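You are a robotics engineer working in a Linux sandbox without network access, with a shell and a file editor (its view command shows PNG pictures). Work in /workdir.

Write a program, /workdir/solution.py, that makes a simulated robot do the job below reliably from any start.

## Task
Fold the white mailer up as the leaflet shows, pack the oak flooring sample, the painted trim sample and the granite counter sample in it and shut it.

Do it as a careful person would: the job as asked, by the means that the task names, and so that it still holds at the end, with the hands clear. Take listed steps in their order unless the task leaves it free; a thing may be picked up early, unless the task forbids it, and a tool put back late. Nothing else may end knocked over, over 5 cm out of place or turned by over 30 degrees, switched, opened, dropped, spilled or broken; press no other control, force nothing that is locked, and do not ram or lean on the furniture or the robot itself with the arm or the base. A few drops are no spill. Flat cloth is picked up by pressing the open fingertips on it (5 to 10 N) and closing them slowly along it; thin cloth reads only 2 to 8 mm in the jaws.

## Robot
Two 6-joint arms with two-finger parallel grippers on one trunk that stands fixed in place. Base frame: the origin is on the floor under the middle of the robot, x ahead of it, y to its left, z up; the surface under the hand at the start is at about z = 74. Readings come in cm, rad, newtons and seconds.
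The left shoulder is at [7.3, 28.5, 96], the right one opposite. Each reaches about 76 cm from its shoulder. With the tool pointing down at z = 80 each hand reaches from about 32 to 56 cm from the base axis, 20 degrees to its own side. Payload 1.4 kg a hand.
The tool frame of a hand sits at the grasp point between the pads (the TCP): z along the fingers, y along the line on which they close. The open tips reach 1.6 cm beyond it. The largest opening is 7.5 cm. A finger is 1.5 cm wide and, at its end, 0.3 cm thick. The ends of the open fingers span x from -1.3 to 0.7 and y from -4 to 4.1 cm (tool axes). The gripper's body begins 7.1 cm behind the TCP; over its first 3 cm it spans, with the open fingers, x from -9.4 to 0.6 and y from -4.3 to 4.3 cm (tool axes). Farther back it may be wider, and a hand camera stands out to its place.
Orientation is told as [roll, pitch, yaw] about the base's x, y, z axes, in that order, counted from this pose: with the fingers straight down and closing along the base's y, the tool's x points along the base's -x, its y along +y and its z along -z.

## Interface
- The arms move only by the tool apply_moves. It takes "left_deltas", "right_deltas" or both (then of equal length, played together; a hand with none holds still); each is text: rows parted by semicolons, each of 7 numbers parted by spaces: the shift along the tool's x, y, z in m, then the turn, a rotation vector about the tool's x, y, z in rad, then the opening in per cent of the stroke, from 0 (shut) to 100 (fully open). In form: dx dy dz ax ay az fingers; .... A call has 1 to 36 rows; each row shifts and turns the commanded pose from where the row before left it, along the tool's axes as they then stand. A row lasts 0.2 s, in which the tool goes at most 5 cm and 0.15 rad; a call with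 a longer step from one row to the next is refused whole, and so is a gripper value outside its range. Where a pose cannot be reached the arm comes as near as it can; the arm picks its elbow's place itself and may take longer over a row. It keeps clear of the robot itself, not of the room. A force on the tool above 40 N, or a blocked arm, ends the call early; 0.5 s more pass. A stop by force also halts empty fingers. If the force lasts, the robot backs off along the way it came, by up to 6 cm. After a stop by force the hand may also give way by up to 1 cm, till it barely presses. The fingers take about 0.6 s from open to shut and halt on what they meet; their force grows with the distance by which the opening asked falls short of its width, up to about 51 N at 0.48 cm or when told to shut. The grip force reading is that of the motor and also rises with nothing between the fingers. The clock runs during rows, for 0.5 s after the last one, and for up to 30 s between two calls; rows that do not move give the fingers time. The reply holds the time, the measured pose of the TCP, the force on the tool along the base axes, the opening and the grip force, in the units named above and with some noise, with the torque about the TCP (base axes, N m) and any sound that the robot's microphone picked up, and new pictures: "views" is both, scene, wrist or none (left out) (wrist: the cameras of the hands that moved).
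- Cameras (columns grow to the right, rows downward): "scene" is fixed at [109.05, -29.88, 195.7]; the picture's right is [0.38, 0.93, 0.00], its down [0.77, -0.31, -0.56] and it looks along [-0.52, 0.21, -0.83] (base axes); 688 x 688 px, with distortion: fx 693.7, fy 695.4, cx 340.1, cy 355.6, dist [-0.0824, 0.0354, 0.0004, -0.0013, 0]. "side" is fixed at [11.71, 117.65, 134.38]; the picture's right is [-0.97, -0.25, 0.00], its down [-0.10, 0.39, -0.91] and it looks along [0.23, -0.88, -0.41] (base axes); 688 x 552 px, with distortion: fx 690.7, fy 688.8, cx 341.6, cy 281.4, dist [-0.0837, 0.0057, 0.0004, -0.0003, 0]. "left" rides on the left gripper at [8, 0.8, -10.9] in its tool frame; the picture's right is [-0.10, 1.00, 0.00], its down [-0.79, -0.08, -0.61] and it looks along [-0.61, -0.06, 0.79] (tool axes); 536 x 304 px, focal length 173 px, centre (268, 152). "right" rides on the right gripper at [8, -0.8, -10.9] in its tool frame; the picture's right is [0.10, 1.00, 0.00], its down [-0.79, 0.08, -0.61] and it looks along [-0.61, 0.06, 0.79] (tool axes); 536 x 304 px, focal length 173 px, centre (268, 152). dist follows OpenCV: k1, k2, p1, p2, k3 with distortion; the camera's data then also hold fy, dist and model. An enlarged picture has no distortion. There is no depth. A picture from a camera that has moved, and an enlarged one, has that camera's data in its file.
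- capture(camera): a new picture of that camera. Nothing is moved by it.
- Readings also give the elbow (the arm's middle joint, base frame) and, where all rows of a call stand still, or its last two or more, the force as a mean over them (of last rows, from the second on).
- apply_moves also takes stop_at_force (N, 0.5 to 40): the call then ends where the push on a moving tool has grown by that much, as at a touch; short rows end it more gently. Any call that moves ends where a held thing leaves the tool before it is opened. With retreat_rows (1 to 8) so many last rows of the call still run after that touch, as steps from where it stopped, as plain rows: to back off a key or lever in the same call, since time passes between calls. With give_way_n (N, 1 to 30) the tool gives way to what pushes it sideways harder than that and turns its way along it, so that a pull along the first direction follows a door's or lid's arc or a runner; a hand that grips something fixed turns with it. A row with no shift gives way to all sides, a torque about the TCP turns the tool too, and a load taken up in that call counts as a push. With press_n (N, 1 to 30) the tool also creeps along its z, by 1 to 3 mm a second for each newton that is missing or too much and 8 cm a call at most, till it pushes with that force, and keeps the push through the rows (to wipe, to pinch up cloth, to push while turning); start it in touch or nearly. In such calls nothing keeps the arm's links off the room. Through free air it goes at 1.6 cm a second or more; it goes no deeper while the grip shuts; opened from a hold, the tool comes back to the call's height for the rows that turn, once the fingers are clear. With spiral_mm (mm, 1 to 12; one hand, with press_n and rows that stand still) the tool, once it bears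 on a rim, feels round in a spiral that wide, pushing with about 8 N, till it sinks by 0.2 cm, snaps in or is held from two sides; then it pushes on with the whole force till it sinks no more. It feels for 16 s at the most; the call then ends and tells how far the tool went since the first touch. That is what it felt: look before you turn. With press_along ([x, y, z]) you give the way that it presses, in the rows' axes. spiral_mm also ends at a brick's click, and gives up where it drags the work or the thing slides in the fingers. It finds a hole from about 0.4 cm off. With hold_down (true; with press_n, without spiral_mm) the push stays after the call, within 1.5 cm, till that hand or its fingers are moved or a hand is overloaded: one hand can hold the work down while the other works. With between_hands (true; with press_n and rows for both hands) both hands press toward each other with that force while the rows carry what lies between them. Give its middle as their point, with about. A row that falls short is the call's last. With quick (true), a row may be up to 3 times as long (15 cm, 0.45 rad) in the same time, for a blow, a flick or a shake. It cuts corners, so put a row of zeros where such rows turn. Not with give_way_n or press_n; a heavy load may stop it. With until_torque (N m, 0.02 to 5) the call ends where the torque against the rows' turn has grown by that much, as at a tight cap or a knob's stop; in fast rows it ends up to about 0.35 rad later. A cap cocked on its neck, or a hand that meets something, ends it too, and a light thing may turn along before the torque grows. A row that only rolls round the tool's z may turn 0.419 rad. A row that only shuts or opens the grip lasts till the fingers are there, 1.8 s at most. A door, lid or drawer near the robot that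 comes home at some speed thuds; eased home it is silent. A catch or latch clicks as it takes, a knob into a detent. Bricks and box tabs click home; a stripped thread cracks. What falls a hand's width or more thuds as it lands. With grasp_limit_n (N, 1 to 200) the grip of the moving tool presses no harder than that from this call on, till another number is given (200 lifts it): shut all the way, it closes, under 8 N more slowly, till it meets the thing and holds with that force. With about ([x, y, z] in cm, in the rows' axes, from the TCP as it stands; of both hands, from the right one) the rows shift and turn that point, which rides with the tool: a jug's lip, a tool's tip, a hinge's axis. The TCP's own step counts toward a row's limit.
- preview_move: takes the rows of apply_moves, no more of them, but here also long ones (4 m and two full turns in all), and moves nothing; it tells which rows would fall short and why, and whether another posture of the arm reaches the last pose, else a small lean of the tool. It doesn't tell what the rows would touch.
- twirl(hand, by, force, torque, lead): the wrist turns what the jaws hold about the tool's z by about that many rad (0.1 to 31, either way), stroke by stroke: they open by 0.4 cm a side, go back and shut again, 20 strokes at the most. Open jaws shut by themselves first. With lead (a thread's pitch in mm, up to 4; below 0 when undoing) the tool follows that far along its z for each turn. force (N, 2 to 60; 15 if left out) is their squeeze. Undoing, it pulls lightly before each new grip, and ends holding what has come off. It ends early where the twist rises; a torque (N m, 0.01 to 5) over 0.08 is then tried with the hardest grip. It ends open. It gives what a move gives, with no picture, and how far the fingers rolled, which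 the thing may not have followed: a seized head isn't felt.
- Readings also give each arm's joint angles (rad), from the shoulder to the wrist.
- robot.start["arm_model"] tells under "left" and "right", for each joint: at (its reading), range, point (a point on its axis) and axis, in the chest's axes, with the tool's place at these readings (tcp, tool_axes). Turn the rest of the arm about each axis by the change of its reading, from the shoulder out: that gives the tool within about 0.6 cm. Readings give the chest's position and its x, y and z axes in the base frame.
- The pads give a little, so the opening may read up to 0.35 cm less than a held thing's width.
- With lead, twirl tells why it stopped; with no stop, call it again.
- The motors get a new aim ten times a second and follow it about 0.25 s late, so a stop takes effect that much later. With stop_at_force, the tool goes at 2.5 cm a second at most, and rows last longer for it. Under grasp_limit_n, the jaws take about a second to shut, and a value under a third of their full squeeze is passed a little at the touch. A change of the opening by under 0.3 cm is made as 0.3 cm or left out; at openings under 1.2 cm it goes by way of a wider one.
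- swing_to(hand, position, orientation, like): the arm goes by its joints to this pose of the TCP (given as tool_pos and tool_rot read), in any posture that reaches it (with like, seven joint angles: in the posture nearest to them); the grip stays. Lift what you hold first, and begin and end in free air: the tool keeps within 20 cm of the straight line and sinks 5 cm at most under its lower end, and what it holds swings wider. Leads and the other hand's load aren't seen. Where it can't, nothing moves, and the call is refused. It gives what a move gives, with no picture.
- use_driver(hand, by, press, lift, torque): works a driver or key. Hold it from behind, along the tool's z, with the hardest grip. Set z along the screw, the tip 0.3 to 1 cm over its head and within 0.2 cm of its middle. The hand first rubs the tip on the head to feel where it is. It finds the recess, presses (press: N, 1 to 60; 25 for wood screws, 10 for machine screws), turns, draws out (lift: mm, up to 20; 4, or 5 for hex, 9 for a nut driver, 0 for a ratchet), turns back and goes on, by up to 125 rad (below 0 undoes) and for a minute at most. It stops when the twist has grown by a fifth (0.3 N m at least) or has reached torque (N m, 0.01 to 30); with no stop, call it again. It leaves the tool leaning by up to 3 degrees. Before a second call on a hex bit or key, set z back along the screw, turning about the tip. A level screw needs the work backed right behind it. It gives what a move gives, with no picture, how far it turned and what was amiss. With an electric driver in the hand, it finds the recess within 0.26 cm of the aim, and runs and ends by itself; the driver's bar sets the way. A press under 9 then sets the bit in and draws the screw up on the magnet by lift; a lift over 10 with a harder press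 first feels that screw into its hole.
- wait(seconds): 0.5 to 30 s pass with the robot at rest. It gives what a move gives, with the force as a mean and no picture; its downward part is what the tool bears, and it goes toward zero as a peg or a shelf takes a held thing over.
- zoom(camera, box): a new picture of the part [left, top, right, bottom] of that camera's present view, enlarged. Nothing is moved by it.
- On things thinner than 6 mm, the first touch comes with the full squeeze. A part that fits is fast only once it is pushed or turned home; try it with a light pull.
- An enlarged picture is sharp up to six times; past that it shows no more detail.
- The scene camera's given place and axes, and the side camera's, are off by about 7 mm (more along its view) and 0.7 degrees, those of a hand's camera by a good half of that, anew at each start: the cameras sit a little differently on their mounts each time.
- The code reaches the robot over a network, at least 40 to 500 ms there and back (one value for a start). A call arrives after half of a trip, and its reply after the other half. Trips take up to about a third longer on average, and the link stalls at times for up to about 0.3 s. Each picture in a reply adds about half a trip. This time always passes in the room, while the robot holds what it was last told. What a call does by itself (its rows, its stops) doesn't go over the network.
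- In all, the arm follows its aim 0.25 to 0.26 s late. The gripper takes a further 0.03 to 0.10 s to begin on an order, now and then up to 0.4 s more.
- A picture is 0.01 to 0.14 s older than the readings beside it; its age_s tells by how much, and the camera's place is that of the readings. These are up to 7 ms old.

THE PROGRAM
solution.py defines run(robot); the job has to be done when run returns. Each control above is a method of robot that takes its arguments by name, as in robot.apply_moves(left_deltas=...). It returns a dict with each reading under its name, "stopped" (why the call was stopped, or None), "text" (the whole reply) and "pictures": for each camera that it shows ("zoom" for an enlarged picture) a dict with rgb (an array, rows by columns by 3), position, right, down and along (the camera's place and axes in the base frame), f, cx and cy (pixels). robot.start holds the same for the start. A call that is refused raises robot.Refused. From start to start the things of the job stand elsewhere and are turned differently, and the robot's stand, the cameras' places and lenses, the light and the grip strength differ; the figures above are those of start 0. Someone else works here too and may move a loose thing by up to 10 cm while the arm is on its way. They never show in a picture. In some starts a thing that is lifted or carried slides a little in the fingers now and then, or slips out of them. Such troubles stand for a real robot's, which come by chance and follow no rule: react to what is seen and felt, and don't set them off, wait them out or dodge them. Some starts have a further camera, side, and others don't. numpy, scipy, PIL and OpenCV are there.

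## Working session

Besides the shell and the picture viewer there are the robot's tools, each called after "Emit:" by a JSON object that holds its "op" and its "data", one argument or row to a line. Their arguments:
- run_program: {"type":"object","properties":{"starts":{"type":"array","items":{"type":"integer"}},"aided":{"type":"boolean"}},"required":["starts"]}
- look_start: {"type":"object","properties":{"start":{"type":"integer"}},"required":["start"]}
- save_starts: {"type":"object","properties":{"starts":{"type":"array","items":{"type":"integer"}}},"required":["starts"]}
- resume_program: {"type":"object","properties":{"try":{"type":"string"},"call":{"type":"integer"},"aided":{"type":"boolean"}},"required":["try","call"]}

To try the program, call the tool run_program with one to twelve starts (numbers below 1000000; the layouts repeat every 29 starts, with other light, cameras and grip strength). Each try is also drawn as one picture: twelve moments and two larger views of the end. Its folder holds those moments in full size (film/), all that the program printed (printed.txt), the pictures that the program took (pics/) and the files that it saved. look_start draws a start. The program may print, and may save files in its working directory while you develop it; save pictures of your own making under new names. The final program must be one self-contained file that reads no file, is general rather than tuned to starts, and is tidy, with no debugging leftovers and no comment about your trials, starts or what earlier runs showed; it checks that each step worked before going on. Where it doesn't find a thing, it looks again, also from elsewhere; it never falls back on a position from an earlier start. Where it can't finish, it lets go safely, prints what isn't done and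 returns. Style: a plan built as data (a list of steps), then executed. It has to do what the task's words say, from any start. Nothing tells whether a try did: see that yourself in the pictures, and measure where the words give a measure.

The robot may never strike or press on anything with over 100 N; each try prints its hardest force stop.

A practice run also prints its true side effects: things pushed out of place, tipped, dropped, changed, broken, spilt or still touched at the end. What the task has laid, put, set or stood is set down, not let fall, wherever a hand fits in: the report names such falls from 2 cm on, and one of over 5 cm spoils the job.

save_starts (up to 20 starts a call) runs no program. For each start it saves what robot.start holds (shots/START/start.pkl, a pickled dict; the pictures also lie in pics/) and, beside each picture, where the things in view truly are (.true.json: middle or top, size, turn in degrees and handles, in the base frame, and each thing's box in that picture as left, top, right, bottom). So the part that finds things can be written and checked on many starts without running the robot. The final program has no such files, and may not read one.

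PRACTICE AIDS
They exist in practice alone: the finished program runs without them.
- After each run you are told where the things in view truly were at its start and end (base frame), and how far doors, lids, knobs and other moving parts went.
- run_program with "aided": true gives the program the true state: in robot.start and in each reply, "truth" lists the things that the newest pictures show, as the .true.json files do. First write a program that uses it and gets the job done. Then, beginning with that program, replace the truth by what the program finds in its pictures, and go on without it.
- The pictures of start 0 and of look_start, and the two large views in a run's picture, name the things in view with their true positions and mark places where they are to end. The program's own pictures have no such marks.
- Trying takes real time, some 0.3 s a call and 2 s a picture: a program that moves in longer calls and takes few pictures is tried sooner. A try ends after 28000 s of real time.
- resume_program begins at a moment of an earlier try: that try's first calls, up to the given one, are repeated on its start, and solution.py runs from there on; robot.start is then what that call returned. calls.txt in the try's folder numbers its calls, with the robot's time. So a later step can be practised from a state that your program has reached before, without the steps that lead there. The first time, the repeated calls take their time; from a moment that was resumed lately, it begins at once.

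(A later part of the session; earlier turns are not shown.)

```bash
cd /workdir; ls dev dev/src dev/exp runs; wc -l dev/src/*.py
```

```text
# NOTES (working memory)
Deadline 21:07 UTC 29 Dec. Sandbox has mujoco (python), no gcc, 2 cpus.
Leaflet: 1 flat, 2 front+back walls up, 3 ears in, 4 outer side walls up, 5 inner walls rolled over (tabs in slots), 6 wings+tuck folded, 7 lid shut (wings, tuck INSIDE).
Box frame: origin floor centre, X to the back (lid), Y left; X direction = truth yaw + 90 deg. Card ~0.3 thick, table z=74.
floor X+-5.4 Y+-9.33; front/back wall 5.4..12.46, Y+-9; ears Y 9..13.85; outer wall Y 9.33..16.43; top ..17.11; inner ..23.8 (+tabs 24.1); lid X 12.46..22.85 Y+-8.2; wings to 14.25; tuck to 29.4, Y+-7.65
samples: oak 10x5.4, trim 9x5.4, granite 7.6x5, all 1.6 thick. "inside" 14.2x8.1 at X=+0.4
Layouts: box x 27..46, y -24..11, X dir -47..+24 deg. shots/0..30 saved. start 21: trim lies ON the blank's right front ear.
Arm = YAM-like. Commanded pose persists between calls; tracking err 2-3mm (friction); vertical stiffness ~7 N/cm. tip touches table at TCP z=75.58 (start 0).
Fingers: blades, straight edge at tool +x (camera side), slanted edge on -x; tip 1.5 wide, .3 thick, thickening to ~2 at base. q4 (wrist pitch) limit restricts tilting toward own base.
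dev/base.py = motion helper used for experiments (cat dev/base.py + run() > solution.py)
REAL SIM IS SLOW: ~8 s real per sim s + ~4.5 min overhead per run. log to log.txt not print (reply echoes prints). dev/last.sh shows log+montage (pics/m.png)
Friction-lift of flat flap edge w/ fingertip works up to ~20deg w/ 4-8N preload (lateral arm stiffness ~2.7N/cm, deadband .5cm), then slips; crease elastic at <=8deg, k~0.8 Ncm/deg per 10.5cm. Holding with 12N slid at ~9N push.
Starts in one run_program call run IN PARALLEL (>=4). Reply costs ~1.5k tokens per start. dev/lg.sh RUN shows log; dev/mont.py RUN 'pattern' cols width -> pics/m.png
Friction lift WORKS with open jaws, INNER pad face of outer finger, tool tilt 10deg toward flap, N=7.5N radial + 2.5N tangential, hold hand ~22N (ear to 83deg, inner wall to 68). Outer face of closed fingers slipped at 22deg.
Crease set: 83->40, 68->33, 22->8.5, 6->0.4; peak moment at ~15deg then softens. When a row is 'out of reach' the commanded pose resets (must resync).
Run 009: ear set: 70->33,118->59,154->78,172->92 (1s), 172 held +5s ->103 (CREEP). inner wall 154/top 26 -> 82/10 (inner yields first, top little). Over-bend by pushing with closed tip along arc r=3.6..5 works.
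Single-point hold: blank PIVOTS if push line misses the hold point (start 24).
data: runs/009_start3/prev.pkl (previews), runs/009_start10/pics.pkl (hand cam pics), runs/009_*/log.pkl (cmd vs readings)
dev:
A.txt
B.txt
C.txt
a.py
b.py
base.py
blank.py
build.sh
c.py
calib.py
calls.py
exp
fithand.py
fitk.py
kin.py
l14.py
lg.sh
mont.py
pre.py
rectall.py
rectbase.py
sim.py
src
st
t.py

dev/exp:
e11.py
e14.py
head.py

dev/src:
10_model.py
20_arm.py
30_truth.py
40_hands.py
50_steps.py

runs:
003_start0
004_start0
005_start7
006_start7
007_start7
008_start14
008_start24
008_start3
008_start7
009_start10
009_start24
009_start25
009_start3
009_start7
010_start10
010_start2
010_start3
010_start4
010_start7
011_start17
011_start24
011_start25
011_start3
011_start7
011_start9
012_start17
012_start24
012_start25
012_start7
012_start9
013_start17
013_start24
013_start7
013_start9
014_start17
014_start24
014_start25
014_start7
014_start9
  108 dev/src/10_model.py
  160 dev/src/20_arm.py
   25 dev/src/30_truth.py
  109 dev/src/40_hands.py
  112 dev/src/50_steps.py
  514 total
```

```bash
cd /workdir; cat dev/src/10_model.py dev/src/20_arm.py
```

```text
"""Folds the white mailer, packs the three samples in it and shuts it.

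Lengths are in cm, forces in N. The mailer's frame has its origin on the table under the middle
of its floor, X toward the lid and Y to the left. Moves are written for the left side and
mirrored for the right one.
"""
from collections import namedtuple

import cv2
import numpy as np
from scipy.spatial.transform import Rotation

X, Y, Z = np.eye(3)
LEFT, RIGHT = 1, -1
SIDES = (LEFT, RIGHT)
NAME = {LEFT: "left", RIGHT: "right"}
TABLE = 74.0
CARD = 0.3


class Trouble(Exception):
    """A step did not come out as it should."""


def vec(*parts):
    return np.array(parts, float)


def unit(v):
    return v / np.linalg.norm(v)


def cos(degrees):
    return np.cos(np.radians(degrees))


def sin(degrees):
    return np.sin(np.radians(degrees))


def cross(a, b):
    return np.array([a[1] * b[2] - a[2] * b[1], a[2] * b[0] - a[0] * b[2], a[0] * b[1] - a[1] * b[0]])


def rotation(vector):
    return cv2.Rodrigues(np.asarray(vector, float))[0]


def rotvec(matrix):
    return Rotation.from_matrix(matrix).as_rotvec()


def about(axis, degrees):
    return rotation(np.radians(degrees) * axis)


def wrapped(degrees, period=360):
    return (degrees + period / 2) % period - period / 2


# ---------------------------------------------------------------- the blank

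Panel = namedtuple("Panel", "parent hinge axis outline")


def cut_blank():
    """The flat blank's panels, parents first; a positive angle about `axis` folds a panel up."""
    def both_halves(half):
        return half + [(x, -y) for x, y in half[::-1]]

    panels = {
        "floor": (None, (0, 0), Z, both_halves([(-5.4, 9.33), (5.4, 9.33)])),
        "front wall": ("floor", (-5.4, 0), Y, both_halves([(-5.4, 9), (-12.46, 9)])),
        "back wall": ("floor", (5.4, 0), -Y, both_halves([(5.4, 9), (12.46, 9)])),
        "lid": ("back wall", (12.46, 0), -Y, both_halves([(12.46, 8.2), (22.85, 8.2)])),
        "tuck": ("lid", (22.85, 0), -Y,
                 both_halves([(22.85, 7.65), (27.5, 7.65), (28.45, 7.4), (29.15, 6.7), (29.4, 5.75)])),
    }
    ear = [(5.75, 9), (12.2, 9), (12.15, 11.5), (10.7, 13.85), (6.1, 13.85), (5.75, 13.5)]
    wing = [(12.85, 8.2), (22.3, 8.2), (20.2, 14.25), (17.3, 14.2), (15.5, 13), (14, 11.5), (13, 9.5)]
    for side in SIDES:
        own = NAME[side] + " "
        for name, parent, outline in (
                ("front ear", "front wall", [(-x, y) for x, y in ear]),
                ("back ear", "back wall", ear),
                ("outer wall", "floor", [(-5.55, 9.33), (5.55, 9.33), (5.55, 16.43), (-5.55, 16.43)]),
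                ("wall top", own + "outer wall", [(-5.2, 16.43), (5.2, 16.43), (5.2, 17.11), (-5.2, 17.11)]),
                ("inner wall", own + "wall top", [(-5.15, 17.11), (5.15, 17.11), (4.85, 23.8), (-4.85, 23.8)]),
                ("wing", "lid", wing)):
            panels[own + name] = (parent, (0, side * outline[0][1]), side * X, [(x, side * y) for x, y in outline])
    return {name: Panel(parent, vec(*hinge, CARD / 2), axis, np.array([(x, y, CARD / 2) for x, y in outline]))
            for name, (parent, hinge, axis, outline) in panels.items()}


PANELS = cut_blank()
CREASES = [name for name in PANELS if name != "floor"]


def panel_frames(angles):
    """Each panel's rotation and shift from its flat place, given the creases' angles in degrees."""
    frames = {"floor": (np.eye(3), np.zeros(3))}
    for name in CREASES:
        panel = PANELS[name]
        turn, (parent_turn, parent_shift) = about(panel.axis, angles[name]), frames[panel.parent]
        frames[name] = (parent_turn @ turn, parent_turn @ (panel.hinge - turn @ panel.hinge) + parent_shift)
    return frames


# ---------------------------------------------------------------- the arms

DOWN = np.diag([-1.0, 1.0, -1.0])
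FINGERTIP = vec(0, 0, 1.6)
FULL_GAP = 7.5

Key = namedtuple("Key", "position turn gap push pace")
Key.__doc__ = "A TCP pose with the jaws' gap, the force that the fingertips exert and the cm per row on the way there."


class Arm:
    """Kinematics and joint springs of one arm, and what it was last told."""

    UPPER, FORE, KINK, WRIST, TOOL = 26.4, 25.224, 0.2402, 7.41, vec(4.43, 0, 16.61)
    LOW = vec(-2.58, -1.535, 0.035, -1.535, -1.535, -2.059)
    HIGH = vec(2.58, 2.059, 3.054, 1.535, 1.535, 2.059)
    STIFFNESS = vec(7000, 6900, 6300, 1570, 1280, 1120)
    FRICTION = vec(30, 70, 65, 14, 12, 7)

    def __init__(self, side, reply):
        self.side, self.name, self.base = side, NAME[side], vec(6, 30 * side, 96)
        self.offset = np.zeros(6)
        self.trim = np.zeros(6)
        self.lead = np.zeros(6)
        self.read(reply)
        self.take_over(self.gap)
        if np.linalg.norm(rotvec(self.told[1] @ DOWN)) < 0.04:
            self.told = (self.told[0], DOWN)

    def read(self, reply):
        self.reading = (np.array(reply[self.name + "_tool_pos"], float),
                        Rotation.from_euler("xyz", reply[self.name + "_tool_rot"]).as_matrix() @ DOWN)
        self.joints = self.solve(*self.reading)[0]
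        self.gap = reply[self.name + "_gripper_width"]
        self.force = np.array(reply[self.name + "_force"], float)

    def take_over(self, gap):
        """Goes on from where the arm stands."""
        self.told = self.reading
        self.key = Key(*self.pose(), gap, np.zeros(3), 3)
        self.aim = self.joints + self.offset

    def pose(self):
        return self.chain(self.joints + self.offset)[:2]

    def chain(self, q):
        """The TCP's position and turn, and a point on each joint's axis with that axis."""
        out = vec(np.cos(q[0]), np.sin(q[0]), 0)
        across = vec(-out[1], out[0], 0)

        def ray(angle):
            return np.sin(angle) * out + np.cos(angle) * Z

        shoulder = self.base + 2 * out
        elbow = shoulder + self.UPPER * ray(q[1])
        pitch = elbow + self.FORE * ray(q[1] + q[2] - self.KINK)
        link, yaw_axis = ray(q[1:4].sum()), ray(q[1:4].sum() + np.pi / 2)
        wrist = pitch + self.WRIST * link
        z = np.cos(q[4]) * link + np.sin(q[4]) * cross(yaw_axis, link)
        x = np.cos(q[5]) * yaw_axis + np.sin(q[5]) * cross(z, yaw_axis)
        turn = np.column_stack([x, cross(z, x), z])
        return (wrist + turn @ self.TOOL, turn, np.array([self.base, shoulder, elbow, pitch, wrist, wrist]),
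                np.array([Z, across, across, across, yaw_axis, z]))

    def solve(self, position, turn):
        """The joint angles of a pose, and by how many rad they keep off the nearest limit."""
        wrist, z = position - turn @ self.TOOL - self.base, turn[:, 2]
        swing = np.arctan2(wrist[1], wrist[0])
        out = vec(np.cos(swing), np.sin(swing), 0)
        yaw = -np.arcsin(np.clip(z @ vec(-out[1], out[0], 0), -1, 1))
        dip = np.arctan2(z @ out, z[2]) % (2 * np.pi)
        yaw_axis = np.cos(dip) * out - np.sin(dip) * Z
        roll = np.arctan2(turn[:, 0] @ cross(z, yaw_axis), turn[:, 0] @ yaw_axis)
        far, high = wrist @ out - 2 - self.WRIST * np.sin(dip), wrist[2] - self.WRIST * np.cos(dip)
        span = np.hypot(far, high)
        bend = np.arccos(np.clip((span ** 2 - self.UPPER ** 2 - self.FORE ** 2) / (2 * self.UPPER * self.FORE), -1, 1))
        lift = np.arctan2(far, high) - np.arctan2(self.FORE * np.sin(bend), self.UPPER + self.FORE * np.cos(bend))
        q = vec(swing, lift, bend + self.KINK, dip - lift - bend - self.KINK, yaw, roll)
        return q, min((q - self.LOW).min(), (self.HIGH - q).min(), (self.UPPER + self.FORE - span) / 10)

    def torques(self, q, push):
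        position, turn, points, axes = self.chain(q)
        return np.cross(axes, position + turn @ FINGERTIP - points) @ push

    def row(self, key):
        """The row that brings the true hand to the key, allowing for soft joints and their friction."""
        q = self.solve(key.position, key.turn)[0]
        slack = self.FRICTION / self.STIFFNESS
        self.lead = np.clip(self.lead + q - self.aim, -slack, slack)
        order = q - self.offset + self.trim + self.lead + self.torques(q, key.push) / self.STIFFNESS
        position, turn = self.chain(np.clip(order, self.LOW + 0.01, self.HIGH - 0.01))[:2]
        shift, spin = self.told[1].T @ (position - self.told[0]), rotvec(self.told[1].T @ turn)
        shift, spin = (np.round(v * min(1, most / (np.linalg.norm(v) + 1e-9)), 5)
                       for v, most in ((shift / 100, 0.049), (spin, 0.148)))
        self.told = (self.told[0] + self.told[1] @ shift * 100, self.told[1] @ rotation(spin))
        self.key, self.aim = key, q
        return " ".join("%.5f" % v for v in (*shift, *spin)) + " %.1f" % min(100, 100 * key.gap / FULL_GAP)

    def between(self, keys):
        """One key for each row on straight lines through the keys."""
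        rows, last = [], self.key
        for key in keys:
            spin = rotvec(last.turn.T @ key.turn)
            count = int(max(1, *np.ceil([np.linalg.norm(key.position - last.position) / key.pace - 1e-6,
                                         np.linalg.norm(spin) / 0.13, np.linalg.norm(key.push - last.push) / 6,
                                         abs(key.gap - last.gap) / 2.6])))
            for share in np.arange(1, count + 1) / count:
                position, gap, push = (a + (b - a) * share for a, b in (
                    (last.position, key.position), (last.gap, key.gap), (last.push, key.push)))
                rows.append(Key(position, last.turn @ rotation(spin * share), gap, push, key.pace))
            last = key
        return rows

    def swing(self, start, end):
        """Keys from one pose to another by the joints."""
        a, b = self.solve(start.position, start.turn)[0], self.solve(end.position, end.turn)[0]
        coarse = [self.chain(q)[:2] for q in np.linspace(a, b, 9)]
        count = int(1 + 8 * max(max(np.linalg.norm(p - q) / 4.2, np.linalg.norm(rotvec(r.T @ s)) / 0.125)
                                for (p, r), (q, s) in zip(coarse, coarse[1:])))
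        return [Key(*self.chain(a + (b - a) * share)[:2], start.gap + (end.gap - start.gap) * share, end.push, 4.5)
                for share in np.arange(1, count + 1) / count]


class Rig:
    """Plays keys on the two arms."""

    def __init__(self, robot):
        self.robot, self.reply = robot, robot.start
        self.arms = {side: Arm(side, robot.start) for side in SIDES}

    def take(self, reply):
        self.reply = reply
        for arm in self.arms.values():
            arm.read(reply)
        return reply

    def move(self, paths, **options):
        """Plays a list of keys on each of the given sides, together."""
        rows = {side: self.arms[side].between(keys) for side, keys in paths.items()}
        count = max(map(len, rows.values()))
        rows = {side: keys + keys[-1:] * (count - len(keys)) for side, keys in rows.items()}
        for first in range(0, count, 36):
            deltas = {NAME[side] + "_deltas": ";".join(map(self.arms[side].row, keys[first:first + 36]))
                      for side, keys in rows.items()}
            reply = self.take(self.robot.apply_moves(**deltas, **options))
            short = [side for side in rows if any("out of reach" in name and NAME[side] in name for name in reply)]
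            if reply["stopped"] or short:
                for side in rows if reply["stopped"] else short:
                    self.arms[side].take_over(self.arms[side].key.gap)
                raise Trouble(reply["stopped"] or "the %s hand fell short" % NAME[short[0]])

    def settle(self, side):
        """In free air, takes up what the arm lacks to its key."""
        arm = self.arms[side]
        arm.trim = np.clip(arm.trim + 0.8 * (arm.aim - arm.joints - arm.offset), -0.05, 0.05)

    def wait(self, seconds):
        self.take(self.robot.wait(seconds=seconds))
```

```bash
cd /workdir; cat dev/src/30_truth.py dev/src/40_hands.py dev/src/50_steps.py
```

```text
import os
SHOOT=('slid','front folded','released','inner lifted','back half','back held','pinched','ear let go')
class Eyes:
    """Stand-in for vision: reads the truth."""
    def __init__(self, rig):
        self.rig=rig; self.angle={n:0. for n in CREASES}; self.place=np.zeros(3); self.n=0; self.samples={}; self.note(rig.reply)
    def note(self,r):
        for t in r.get('truth') or []:
            n=t['name']
            if n=='white mailer': self.place=vec(*t['centre'][:2],wrapped(t['yaw']+90)); self.tilt=t.get('tilt')
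            elif 'now' in t and n.startswith('white mailer'): self.angle[n[13:].replace('lid wing','wing').replace('tuck flap','tuck')]=t['now']
            elif 'sample' in n: self.samples[n]=t
    def look(self,tag='',at=(0,0,4),rad=24):
        R=self.rig.robot
        if hasattr(R,'snap'): self.note(self.rig.take(R.wait(.3))); R.snap(tag)
        else:
            name='side' if 'side' in R.start['pictures'] else 'scene'; cam=R.start['pictures'][name]
            P=vec(*self.place[:2],TABLE)+about(Z,self.place[2])@vec(*at)-cam['position']; u,v=vec(P@cam['right'],P@cam['down'])/(P@cam['along'])*cam['f']+[cam['cx'],cam['cy']]; r=rad*cam['f']/np.linalg.norm(P); H,W=cam['rgb'].shape[:2]
            if tag in SHOOT:
                for c in ('left','right'): self.note(R.capture(camera=c))
            o=R.zoom(camera=name,box=[int(max(0,u-r)),int(max(0,v-r*H/W)),int(min(W,u+r)),int(min(H,v+r*H/W))]); self.note(o)
            im=o['pictures']['zoom']['rgb'][...,::-1].copy(); cv2.putText(im,'%d %s'%(self.n,tag),(3,22),0,.8,(0,255,255),2); cv2.imwrite('s%02d.png'%self.n,im); self.n+=1
        if tag not in os.environ.get("QUIET","").split(","): log('%d %-12s t%.0f'%(self.n-1,tag,self.rig.reply['t']),np.round(self.place,1),'tilt %.0f'%self.tilt,' '.join('%s=%.0f'%(''.join(w[0] for w in n.split()) if ' ' in n else n,a) for n,a in self.angle.items() if abs(a)>2),*([] if hasattr(R,'snap') else ['\n        ']+['%s tip %s gap %.2f F %s'%(NAME[s][0],np.round(about(Z,-self.place[2])@(a.pose()[0]+a.pose()[1]@FINGERTIP-vec(*self.place[:2],TABLE)),1),a.gap,np.round(a.force)) for s,a in self.rig.arms.items()]))


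# ---------------------------------------------------------------- moves in the mailer's frame

def tool(heading=0, lean=0, bank=0):
    """A turn of the left tool: about the vertical, then fingers forward, then fingers toward its right."""
    return about(Z, heading) @ about(Y, -lean) @ about(X, -bank) @ DOWN


def sided(side, name):
    return NAME[side] + " " + name


class Hands:
    """The moves that the steps are made of."""

    def __init__(self, rig, eyes):
        self.rig, self.eyes = rig, eyes

    def frame(self, side, place=None):
        """The matrix and origin that take the mailer's frame, mirrored for the right side, to the base."""
        x, y, heading = self.eyes.place if place is None else place
        return about(Z, heading) @ np.diag([1, side, 1]), vec(x, y, TABLE)

    def key(self, side, at, turn, gap=0, finger=0, push=(0, 0, 0), pace=3, place=None):
        """The key with the fingertips' middle (or the pad of finger +1 or -1) at a point."""
        axes, origin = self.frame(side, place)
        position = origin + axes @ (vec(*at) - turn @ (FINGERTIP + finger * gap / 2 * Y))
        return Key(position, axes @ turn @ np.diag([1, side, 1]), gap, axes @ vec(*push), pace)

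    def tip(self, side, finger=0):
        """Where the fingertips have got to."""
        arm, (axes, origin) = self.rig.arms[side], self.frame(side)
        position, turn = arm.pose()
        return axes.T @ (position + turn @ (FINGERTIP + side * finger * arm.gap / 2 * Y) - origin)

    def move(self, side, *keys, **options):
        self.rig.move({side: keys}, **options)

    def route(self, side, key, height=9):
        """Keys that go up to the height, swing over and come down to the key."""
        arm = self.rig.arms[side]
        start, end = (k._replace(position=vec(*k.position[:2], max(k.position[2], TABLE + height + 1.6)),
                                 push=np.zeros(3), pace=4) for k in (arm.key, key))
        return [arm.key._replace(push=np.zeros(3))] * 2 * bool(arm.key.push.any()) + [start] + arm.swing(start, end) + [key]

    def reach(self, keys, height=9):
        """Brings the hands to keys in free air."""
        paths = {side: self.route(side, key, height) for side, key in keys.items()}
        if len(paths) == 2:
            shifts = [key.position[1] - self.rig.arms[side].key.position[1] for side, key in keys.items()]
            behind = RIGHT if sum(shifts) > 0 else LEFT
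            paths[behind] = [self.rig.arms[behind].key] * int(min(6, abs(sum(shifts)) / 4)) + paths[behind]
        self.rig.move(paths)
        for side in keys:
            self.rig.settle(side)

    def rest_key(self, side):
        return self.key(side, (-4, 25, 13), tool(-30, 15), FULL_GAP)

    def rest(self, *sides):
        self.reach({side: self.rest_key(side) for side in sides})

    def let_go(self, side, gap, back):
        """Eases off where the hand stands, opens it and draws it back along the fingers."""
        arm = self.rig.arms[side]
        key = Key(*arm.pose(), arm.key.gap, np.zeros(3), 3)
        self.move(side, key, key._replace(gap=gap), key._replace(gap=gap),
                  key._replace(gap=gap, position=key.position - back * key.turn[:, 2]))

    def press_keys(self, side, at, turn, force):
        """The keys above a point of the flat card, on it and pressing on it."""
        return (self.key(side, (*at, 2.5), turn), self.key(side, (*at, 0), turn, pace=1.3),
                self.key(side, (*at, CARD), turn, push=-force * Z))

    def lift_edge(self, side, edge, inward, width, turn, finger, hold, gap=5):
        """Presses a pad against a flat flap's edge and takes it up, while the other hand holds the blank."""
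        edge = vec(*edge, 0)

        def key(at, **more):
            return self.key(side, at, turn, gap, finger, **more)

        self.reach({side: key(edge - 1.5 * inward + 2.5 * Z), -side: hold[0]})
        self.rig.move({side: [key(edge - 1.5 * inward - 0.2 * Z, pace=1.3), key(edge - 1.5 * inward, push=-4 * Z)],
                       -side: hold[1:]})
        self.move(side, key(edge, push=-4 * Z, pace=0.8), key(edge, push=4 * inward - 3 * Z),
                  key(edge, push=8 * inward - 2 * Z))
        hinge = self.tip(side, finger) + width * inward
        keys = []
        for angle in (4, 10, 18, 28, 38, 50, 62):
            ray, onward = sin(angle) * Z - cos(angle) * inward, cos(angle) * Z + sin(angle) * inward
            keys.append(key(hinge + width * ray, push=-7 * ray + min(2.2, angle / 5) * onward, pace=0.6))
        top = hinge + width * ray
        self.move(side, *keys, key(top), key(top + 0.5 * inward + 2.5 * Z, pace=1.5))

    def crease(self, side, hinge, flat, normal, radius, turn, start, end, dwell, force, overlap=0):
        """Keys that push a flap round its hinge with the shut fingers, keep it there and let it come back.

        While the flap is too low for the tips to get under it, its edge lies `overlap` up the fingers.
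        """
        def key(angle, push, pace=1.4):
            ray, onward = cos(angle) * flat + sin(angle) * normal, cos(angle) * normal - sin(angle) * flat
            at = hinge + radius * ray - 0.6 * onward
            if overlap and turn[:, 2] @ onward < 0:
                at = at + overlap * (ray + turn[:, 2])
            return self.key(side, at, turn, push=push * onward, pace=pace)

        keys = [key(angle, force) for angle in np.linspace(start, end, 2 + int((end - start) / 20))]
        return keys + keys[-1:] * round(dwell / 0.2) + [key(end - 20, 0), key(end - 40, 0)]


# ---------------------------------------------------------------- the steps

class Job(Hands):
    def slide_to(self, place):
        """Drags the blank by a fingertip on each side wall."""
        turn, at, start = tool(-20, 5, 10), (-2, 13), self.eyes.place.copy()
        places = np.linspace(start, place, 2 + int(np.linalg.norm((place - start) * [1, 1, 0.25]) / 1.2))
        paths = {}
        for side in SIDES:
            keys = [self.key(side, (*at, CARD), turn, push=-8 * Z, pace=2, place=p) for p in places]
            pull = unit(keys[-1].position - keys[0].position + 1e-6)
            paths[side] = [*self.press_keys(side, at, turn, 8), *(k._replace(push=k.push + 3 * pull) for k in keys[1:]),
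                           *[self.key(side, (*at, CARD), turn, place=place)] * 2, self.key(side, (*at, 4), turn, place=place)]
        self.reach({side: keys[0] for side, keys in paths.items()})
        self.rig.move({side: keys[1:-3] for side, keys in paths.items()})
        self.eyes.look('sliding')
        self.rig.move({side: keys[-3:] for side, keys in paths.items()})
        self.eyes.look('slid')

    def floor_hold(self, side, at):
        return self.press_keys(side, at, tool(-10, 5, 15), 20)

    def fold_back_ear(self, side):
        self.lift_edge(side, (8.4, 13.85), -Y, 4.85, tool(0, 8, 10), 1, self.floor_hold(-side, (3, 5)))
        self.eyes.look('ear lifted')
        turn, hinge = tool(0, 12, 25), vec(8.4, 9, 0.15)
        self.move(side, self.key(side, hinge + (0, 6, 6), turn), self.key(side, hinge + (0, 6, 1), turn, pace=2),
                  *self.crease(side, hinge, Y, Z, 3.6, turn, 30, 172, 1.6, 2, 1.2), self.key(side, hinge + (0, 0, 8), turn))
        self.eyes.look('ear folded')

    def lift_inner_wall(self, side):
        self.lift_edge(side, (0, 23.8), -Y, 6.9, tool(0, 0, 10), 1, self.floor_hold(-side, (0, 3)))
        self.eyes.look('inner lifted')

    def take_back_ear(self, side, lean, goal):
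        """Grips a back ear and gives the keys that hold the back wall at any angle by it."""
        def key(angle, gap, back=0, **more):
            turn = tool(0, lean + angle - wall)
            along, out = 3.4, 2.4
            at = vec(5.4 + along * cos(angle) - out * sin(angle), 9, 0.15 + along * sin(angle) + out * cos(angle))
            return self.key(side, at - back * turn[:, 2], turn, gap, **more)

        wall = self.eyes.angle["back wall"]
        self.reach({side: key(wall, 4, 5)})
        self.eyes.look('over ear')
        wall = self.eyes.angle["back wall"]
        self.move(side, key(wall, 4, 4), key(wall, 4, pace=1.5), key(wall, 0), key(wall, 0), grasp_limit_n=60)
        return [key(angle, 0, push=-(2 + angle / 20) * Z, pace=1) for angle in np.linspace(wall, goal, 2 + int((goal - wall) / 7))]

    def raise_back_wall(self):
        hold = self.press_keys(RIGHT, (-1.5, 13.5), tool(-15, 15, 10), 12)
        self.reach({RIGHT: hold[0]})
        self.move(RIGHT, *hold[1:])
        stroke = self.take_back_ear(LEFT, 5, 42)
        self.move(LEFT, *stroke)
        self.eyes.look('back half')
        stroke = self.take_back_ear(RIGHT, 5, 88)
        self.eyes.look('both')
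        self.let_go(LEFT, 4, 7)
        self.eyes.look('left off')
        self.move(RIGHT, *stroke)
        self.eyes.look('back held')

    def fold_front_wall(self):
        hold = self.press_keys(RIGHT, (3.7, 2.5), tool(-45, 25, 18), 20)
        self.lift_edge(LEFT, (-12.46, 5), X, 7.06, tool(-90, 8, -6), -1, hold, FULL_GAP)
        self.eyes.look('front lifted')
        turn, hinge = tool(-90, 30, 0), vec(-5.4, 6.5, 0.15)
        self.move(LEFT, self.key(LEFT, hinge + (-7.7, 0, 8), turn), self.key(LEFT, hinge + (-7.7, 0, 1.5), turn, pace=2),
                  *self.crease(LEFT, hinge, -X, Z, 5, turn, 35, 168, 4.0, 3, 2), self.key(LEFT, hinge + (0, 0, 10), turn))
        self.eyes.look('front folded')

    def fold_front_ear(self, side):
        wall = self.eyes.angle["front wall"]

        def on_wall(angle, height, gap, **more):
            at = vec(-5.4 - height * cos(angle), 5.5, 0.15 + height * sin(angle))
            return self.key(-side, at, tool(-90, 35, angle - 90), gap, **more)

        turn, hinge = tool(-90, 38, 10), vec(-5.7, 9, 3.8)
        self.reach({-side: on_wall(90, 10, 5), side: self.key(side, hinge + (-2.5, 3.4, 6), turn)})
        self.rig.move({-side: [on_wall(90, 4.8, 5, pace=2), on_wall(90, 4.8, 0), on_wall(90, 4.8, 0), on_wall(84, 4.8, 0, push=-8 * Z)],
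                       side: [self.key(side, hinge + (-2.5, 3.4, 0), turn, pace=2)]}, grasp_limit_n=30)
        self.eyes.look('wall held')
        self.move(side, *self.crease(side, hinge, Y, X, 3.4, turn, 0, 155, 2.0, 1.5), self.key(side, hinge + (3, 3, 6), turn))
        self.eyes.look('front ear')
        self.move(-side, on_wall(90, 4.8, 0), on_wall(90, 4.8, 3), on_wall(90, 10, 3))
        self.eyes.look('released')

    def roll_side(self, side):
        def key(y, z, lean, bank, gap=0, **more):
            return self.key(side, (0.5, y, z), tool(0, lean, bank), gap, -1, **{"pace": 1.2, **more})

        self.reach({side: key(26, 2.5, 10, 50)}, 10)
        keys = [key(26, 0.8, 10, 50), key(21, 0.9, 10, 50)]
        for angle, radius, lean, bank in ((20, 11.8, 12, 50), (40, 11.8, 20, 45), (60, 11.8, 30, 40), (80, 11.8, 40, 35), (100, 11.8, 42, 30)):
            keys.append(key(9.33 + radius * cos(angle), radius * sin(angle), lean, bank))
        self.move(side, *keys)
        self.eyes.look('outer up')
        keys = []
        for angle, bank, gap in ((135, 30, 3), (160, 28, 6), (185, 25, 6), (210, 18, 5.5), (235, 8, 4)):
            keys.append(key(9 + 4.6 * cos(angle), 7.1 + 4.6 * sin(angle), 42, bank, gap))
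        self.move(side, *keys)
        self.eyes.look('inner down')
        self.move(side, self.key(side, (0.5, 9, 3.3), tool(0, 42), 2, pace=1), self.key(side, (0.5, 9, 3.3), tool(0, 42), 0), self.key(side, (0.5, 9, 3.3), tool(0, 42), 0), grasp_limit_n=40)
        self.eyes.look('pinched')

    def release_back_ear(self):
        self.let_go(RIGHT, 2, 5)
        self.eyes.look('ear let go')
```

```bash
cd /workdir; cat dev/exp/head.py dev/exp/e11.py dev/exp/e14.py; cat dev/build.sh dev/pre.py dev/t.py dev/a.py dev/b.py
```

```text
import pickle, traceback
np.set_printoptions(suppress=True, precision=2, linewidth=200)
def log(*a):
    open('log.txt', 'a').write(' '.join(str(x) for x in a) + '\n')
STARTS = {0:(31.9,-15.1),1:(27.4,-9.0),2:(28.7,-6.6),3:(29.7,3.5),4:(31.4,-7.4),5:(41.1,-4.9),6:(46.6,-1.5),7:(36.2,-7.3),8:(27.7,2.4),9:(42.3,-3.1),10:(38.4,-13.7),11:(42.4,-3.4),12:(43.0,-4.9),13:(39.1,-1.0),14:(41.3,10.7),15:(27.5,-10.3),16:(44.5,0.8),17:(42.9,-3.2),18:(44.2,-13.9),19:(36.2,-24.5),20:(46.0,8.7),21:(42.6,-1.4),22:(42.2,9.3),23:(42.8,-4.4),24:(41.0,3.7),25:(39.4,3.9),26:(38.7,8.5),27:(33.1,4.4),28:(34.7,-6.1)}
def which(place): return min(STARTS, key=lambda s: np.hypot(*(vec(*STARTS[s]) - place[:2])))
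class Tap:
    """Records every call."""
    def __init__(s, robot): s.r = robot; s.start = robot.start; s.Refused = robot.Refused; s.n = 0; s.rec = []; s.keep('start', {}, robot.start)
    def keep(s, name, kw, r):
        s.rec.append((name, kw, {k: v for k, v in r.items() if k != 'pictures'}, {c: {**p, 'rgb': cv2.imencode('.png', p['rgb'])[1]} for c, p in r.get('pictures', {}).items() if c != 'zoom'}))
    def dump(s): pickle.dump(s.rec, open('rec.pkl', 'wb'))
    def __getattr__(s, name):
        if name == 'snap': raise AttributeError(name)
        f = getattr(s.r, name)
        def call(**kw):
            r = f(**kw); s.n += 1; s.keep(name, kw, r)
            extra = [l for l in r['text'].split('\n') if not l.startswith(('t:', 'left_', 'right_', 'chest', 'truth')) and 'pics/' not in l and 'joints allow' not in l and l.strip()]
            if extra and name not in ('zoom', 'capture'): log('   call', s.n, '|'.join(extra)[:230])
            return r
        return call
def play(J, steps):
    for name, *a in steps:
        log('==', name, a, 'call', J.rig.robot.n)
        try: getattr(J, name)(*a)
        except Trouble as e:
            log('TROUBLE', e)
            for s in SIDES: log('   ', NAME[s], J.tip(s), J.rig.arms[s].force, J.rig.arms[s].joints)
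            J.eyes.look('TROUBLE')
        except Exception: log(traceback.format_exc())
        J.rig.robot.dump()
def run(robot):
    rig = Rig(Tap(robot)); J = Job(rig, Eyes(rig)); s = which(J.eyes.place); log('start', s, J.eyes.place)
    front = [('fold_front_wall',), ('fold_front_ear', 1), ('fold_front_ear', -1)]
    ears = [('fold_back_ear', 1), ('lift_inner_wall', 1), ('fold_back_ear', -1), ('lift_inner_wall', -1)]
    roll = [('raise_back_wall',), ('roll_side', 1), ('release_back_ear',), ('roll_side', -1)]
    plan = {24: [('slide_to', vec(40, 0, 0))] + front + ears + roll,
            7: [('slide_to', vec(37, -2, -3))] + front + ears + roll,
            17: [('slide_to', vec(40, 0, 0))] + ears + roll,
            25: [('slide_to', vec(38, 0, -4))] + ears + roll,
            9: [('slide_to', vec(40, 0, 0))] + front + ears + roll,
            3: [('slide_to', vec(35, 0, -8))] + front + ears + roll}[s]
    try: play(J, plan)
    except Exception: log(traceback.format_exc())
    robot_ = rig.robot; robot_.dump()
VAR = {'A': dict(bank=3, N=8), 'B': dict(bank=-4, N=8), 'C': dict(bank=10, N=8), 'D': dict(bank=3, N=12), 'E': dict(bank=3, N=8, old=True), 'F': dict(bank=-4, N=5)}
def trial(J, side, name, edge, inward, width, heading, finger, hold, v, shot):
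    P = VAR[v]; edge = vec(*edge, 0); N = P['N']; rig = J.rig; R = rig.robot; arm = rig.arms[side]
    bank = P['bank'] * finger
    turn = tool(heading, 0, bank)
    def key(at, **more): return J.key(side, at, turn, 7.5, finger, **more)
    def state(tag):
        J.eyes.note(rig.reply); axes = J.frame(side)[0]; T = axes.T @ arm.pose()[1] @ np.diag([1, side, 1])
        log('     ', tag, 'ang %.1f' % J.eyes.angle[name], 'tip', np.round(J.tip(side, finger) - edge, 2), 'rot', np.degrees(rotvec(T @ turn.T)).round(0), 'F', (axes.T @ arm.force).round(0), 'place', J.eyes.place)
    if np.linalg.norm(rig.arms[-side].key.position - hold[2].position) > 1.5:
        J.reach({side: key(edge - 1.5 * inward + 2.5 * Z), -side: hold[0]})
        rig.move({side: [key(edge - 1.5 * inward - 0.2 * Z, pace=1.3), key(edge - 1.5 * inward, push=-4 * Z)], -side: hold[1:]})
    else:
        J.reach({side: key(edge - 1.5 * inward + 2.5 * Z)}, 6)
        J.move(side, key(edge - 1.5 * inward - 0.2 * Z, pace=1.3), key(edge - 1.5 * inward, push=-4 * Z))
    z0 = J.tip(side, finger)[2]
    J.move(side, key(edge, push=-4 * Z, pace=0.8), key(edge, push=N / 2 * inward - 4 * Z), key(edge, push=N * inward - 4 * Z))
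    state('pre z0 %.2f' % z0)
    if shot:
        o = R.zoom(camera=NAME[side], box=[268 + side * finger * 45 - 45, 108, 268 + side * finger * 45 + 45, 160]); cv2.imwrite('z%s_%s.png' % (name.replace(' ', ''), v), o['pictures']['zoom']['rgb'][..., ::-1])
    hinge = J.tip(side, finger) + width * inward
    def at(angle, T):
        ray, onward = sin(angle) * Z - cos(angle) * inward, cos(angle) * Z + sin(angle) * inward
        return key(hinge + width * ray, push=-N * ray + T * onward, pace=0.5)
    if P.get('old'): J.move(side, at(4, .8), at(10, 2), at(18, 2), at(28, 2))
    else:
        J.move(side, at(0, -2), at(0.5, -1), at(1, -.5), at(2, 0), at(4, .5), at(7, 1), at(10, 1.2))
        state('10')
        J.move(side, at(18, 1.2), at(28, 1.2))
    state('28')
    top = hinge + width * (sin(28) * Z - cos(28) * inward)
    J.move(side, key(top), key(top - 1 * inward + 3 * Z, pace=1.5))
    J.eyes.look(name[:12] + ' ' + v)
    ok = J.eyes.angle[name] > 6
    log('RESULT', name, v, ok, J.eyes.angle[name]); return ok
def run(robot):
    rig = Rig(Tap(robot)); J = Job(rig, Eyes(rig)); s = which(J.eyes.place); log('start', s, J.eyes.place)
    k = [24, 7, 17, 9, 10, 25].index(s); order = 'ABCDEF'; n = k
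    flaps = [(sd, sided(sd, nm), e, -Y, w, 0, 1, (0, 3) if sd > 0 else (0, 3)) for sd in SIDES for nm, e, w in (('inner wall', (0, 23.8), 6.9), ('back ear', (8.4, 13.85), 4.85), ('front ear', (-8.4, 13.85), 4.85))]
    for i, (sd, name, e, inward, w, heading, finger, h) in enumerate(flaps):
        try:
            for attempt in range(3):
                v = order[n % 6]; n += 1
                hold = J.floor_hold(-sd, (np.clip(e[0], -3, 3), 5))
                if trial(J, sd, name, e, inward, w, heading, finger, hold, v, i in (1, 3)): break
        except Trouble as e: log('TROUBLE', e)
        except Exception: log(traceback.format_exc())
        rig.robot.dump()
#!/bin/bash
# usage: build.sh exp/NAME.py   (aided experiment)
cd /workdir/dev; cat src/10_model.py src/20_arm.py src/30_truth.py src/40_hands.py src/5*.py exp/head.py $1 > ../solution.py; python3 -m py_compile ../solution.py && wc -l ../solution.py
"""pre-flight: runs the built solution.py on the stand-in. usage: pre.py x y heading edge"""
import sys,os; sys.path.insert(0,'/workdir/dev'); import sim
os.makedirs('/tmp/pre',exist_ok=True); os.chdir('/tmp/pre'); os.system('rm -f /tmp/pre/*')
a=[float(x) for x in sys.argv[1:]]; r=sim.Robot(box=a[:3],edge=a[3]); g={'__name__':'sol'}; exec(open('/workdir/solution.py').read(),g); g['run'](r)
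os.system('cut -c1-170 log.txt | grep -v "^     " | tail -%s'%os.environ.get('N','12'))
"""usage in scripts: from t import *; J=job(state or box...)"""
import sys,os,time,glob; sys.path.insert(0,'/workdir/dev')
import sim
from sim import pickle
def log(*a): print(*a)
def source(vis=False): return ''.join(open(f).read() for f in sorted(glob.glob('/workdir/dev/src/[1-5]*.py')) if ('truth' in f)<=(not vis) and ('eyes' in f)<=vis)
exec(source(os.environ.get('VIS')=='1'))
np.set_printoptions(suppress=True,precision=2,linewidth=200)
def job(state=None,**kw):
    r=sim.Robot(**kw)
    if state:
        r.load(open('/workdir/dev/st/%s.pk'%state,'rb').read()); r.start=r.reply('both')
    rig=Rig(r); J=Job(rig,Eyes(rig))
    if state:
        for s,a in pickle.load(open('/workdir/dev/st/%s.arm'%state,'rb')).items(): a['key']=Key(*a['key']); rig.arms[s].__dict__.update(a)
    return J,r
def keep(J,name):
    os.makedirs('/workdir/dev/st',exist_ok=True); open('/workdir/dev/st/%s.pk'%name,'wb').write(J.rig.robot.save())
    pickle.dump({s:{**a.__dict__,'key':tuple(a.key)} for s,a in J.rig.arms.items()},open('/workdir/dev/st/%s.arm'%name,'wb'))
def do(J,name,*a):
    r=J.rig.robot; r.hits={}; r.near={}; t=r.d.time
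    try: getattr(J,name)(*a)
    except Trouble as e: print('TROUBLE',e,[v for k,v in J.rig.reply.items() if 'reach' in k]); r.snap('TROUBLE'); return False
    finally:
        H={}
        for (a_,b),v in r.hits.items(): k=a_[0]+a_[2:] if a_[1] in 'pn' else a_; H[k+'>'+b]=max(H.get(k+'>'+b,0),v)
        print('==',name,a,'%.0fs'%(r.d.time-t),r.near,' '.join('%s %.0f'%x for x in H.items() if x[1]>.2))
    return True
from t import *
P={'A':((33,-4,-15),16),'B':((37,0,0),22),'C':((41,0,0),33)}[sys.argv[1]]
J,r=job(box=P[0],edge=P[1]); k=sys.argv[1]
do(J,'fold_front_wall'); keep(J,k+'front')
for s in SIDES: do(J,'fold_front_ear',s)
keep(J,k+'fears'); F=r.film; r.film=[]
for s in SIDES: do(J,'fold_back_ear',s); do(J,'lift_inner_wall',s)
keep(J,k+'ears'); r.film=F[:0];  do(J,'raise_back_wall'); keep(J,k+'held'); do(J,'roll_side',1); do(J,'release_back_ear'); do(J,'roll_side',-1); keep(J,k+'box')
r.sheet(cols=5,size=380,span=50,out='/workdir/pics/m%s.png'%k)
from t import *
k=sys.argv[1]; P={'A':((33,-4,-15),16),'B':((37,0,0),22),'C':((41,0,0),33)}[k]
J,r=job(k+'ears',box=P[0],edge=P[1])
do(J,'raise_back_wall'); keep(J,k+'held'); do(J,'roll_side',1); do(J,'release_back_ear'); do(J,'roll_side',-1); keep(J,k+'box')
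r.sheet(cols=5,size=380,span=50,out='/workdir/pics/m%s.png'%k)
```

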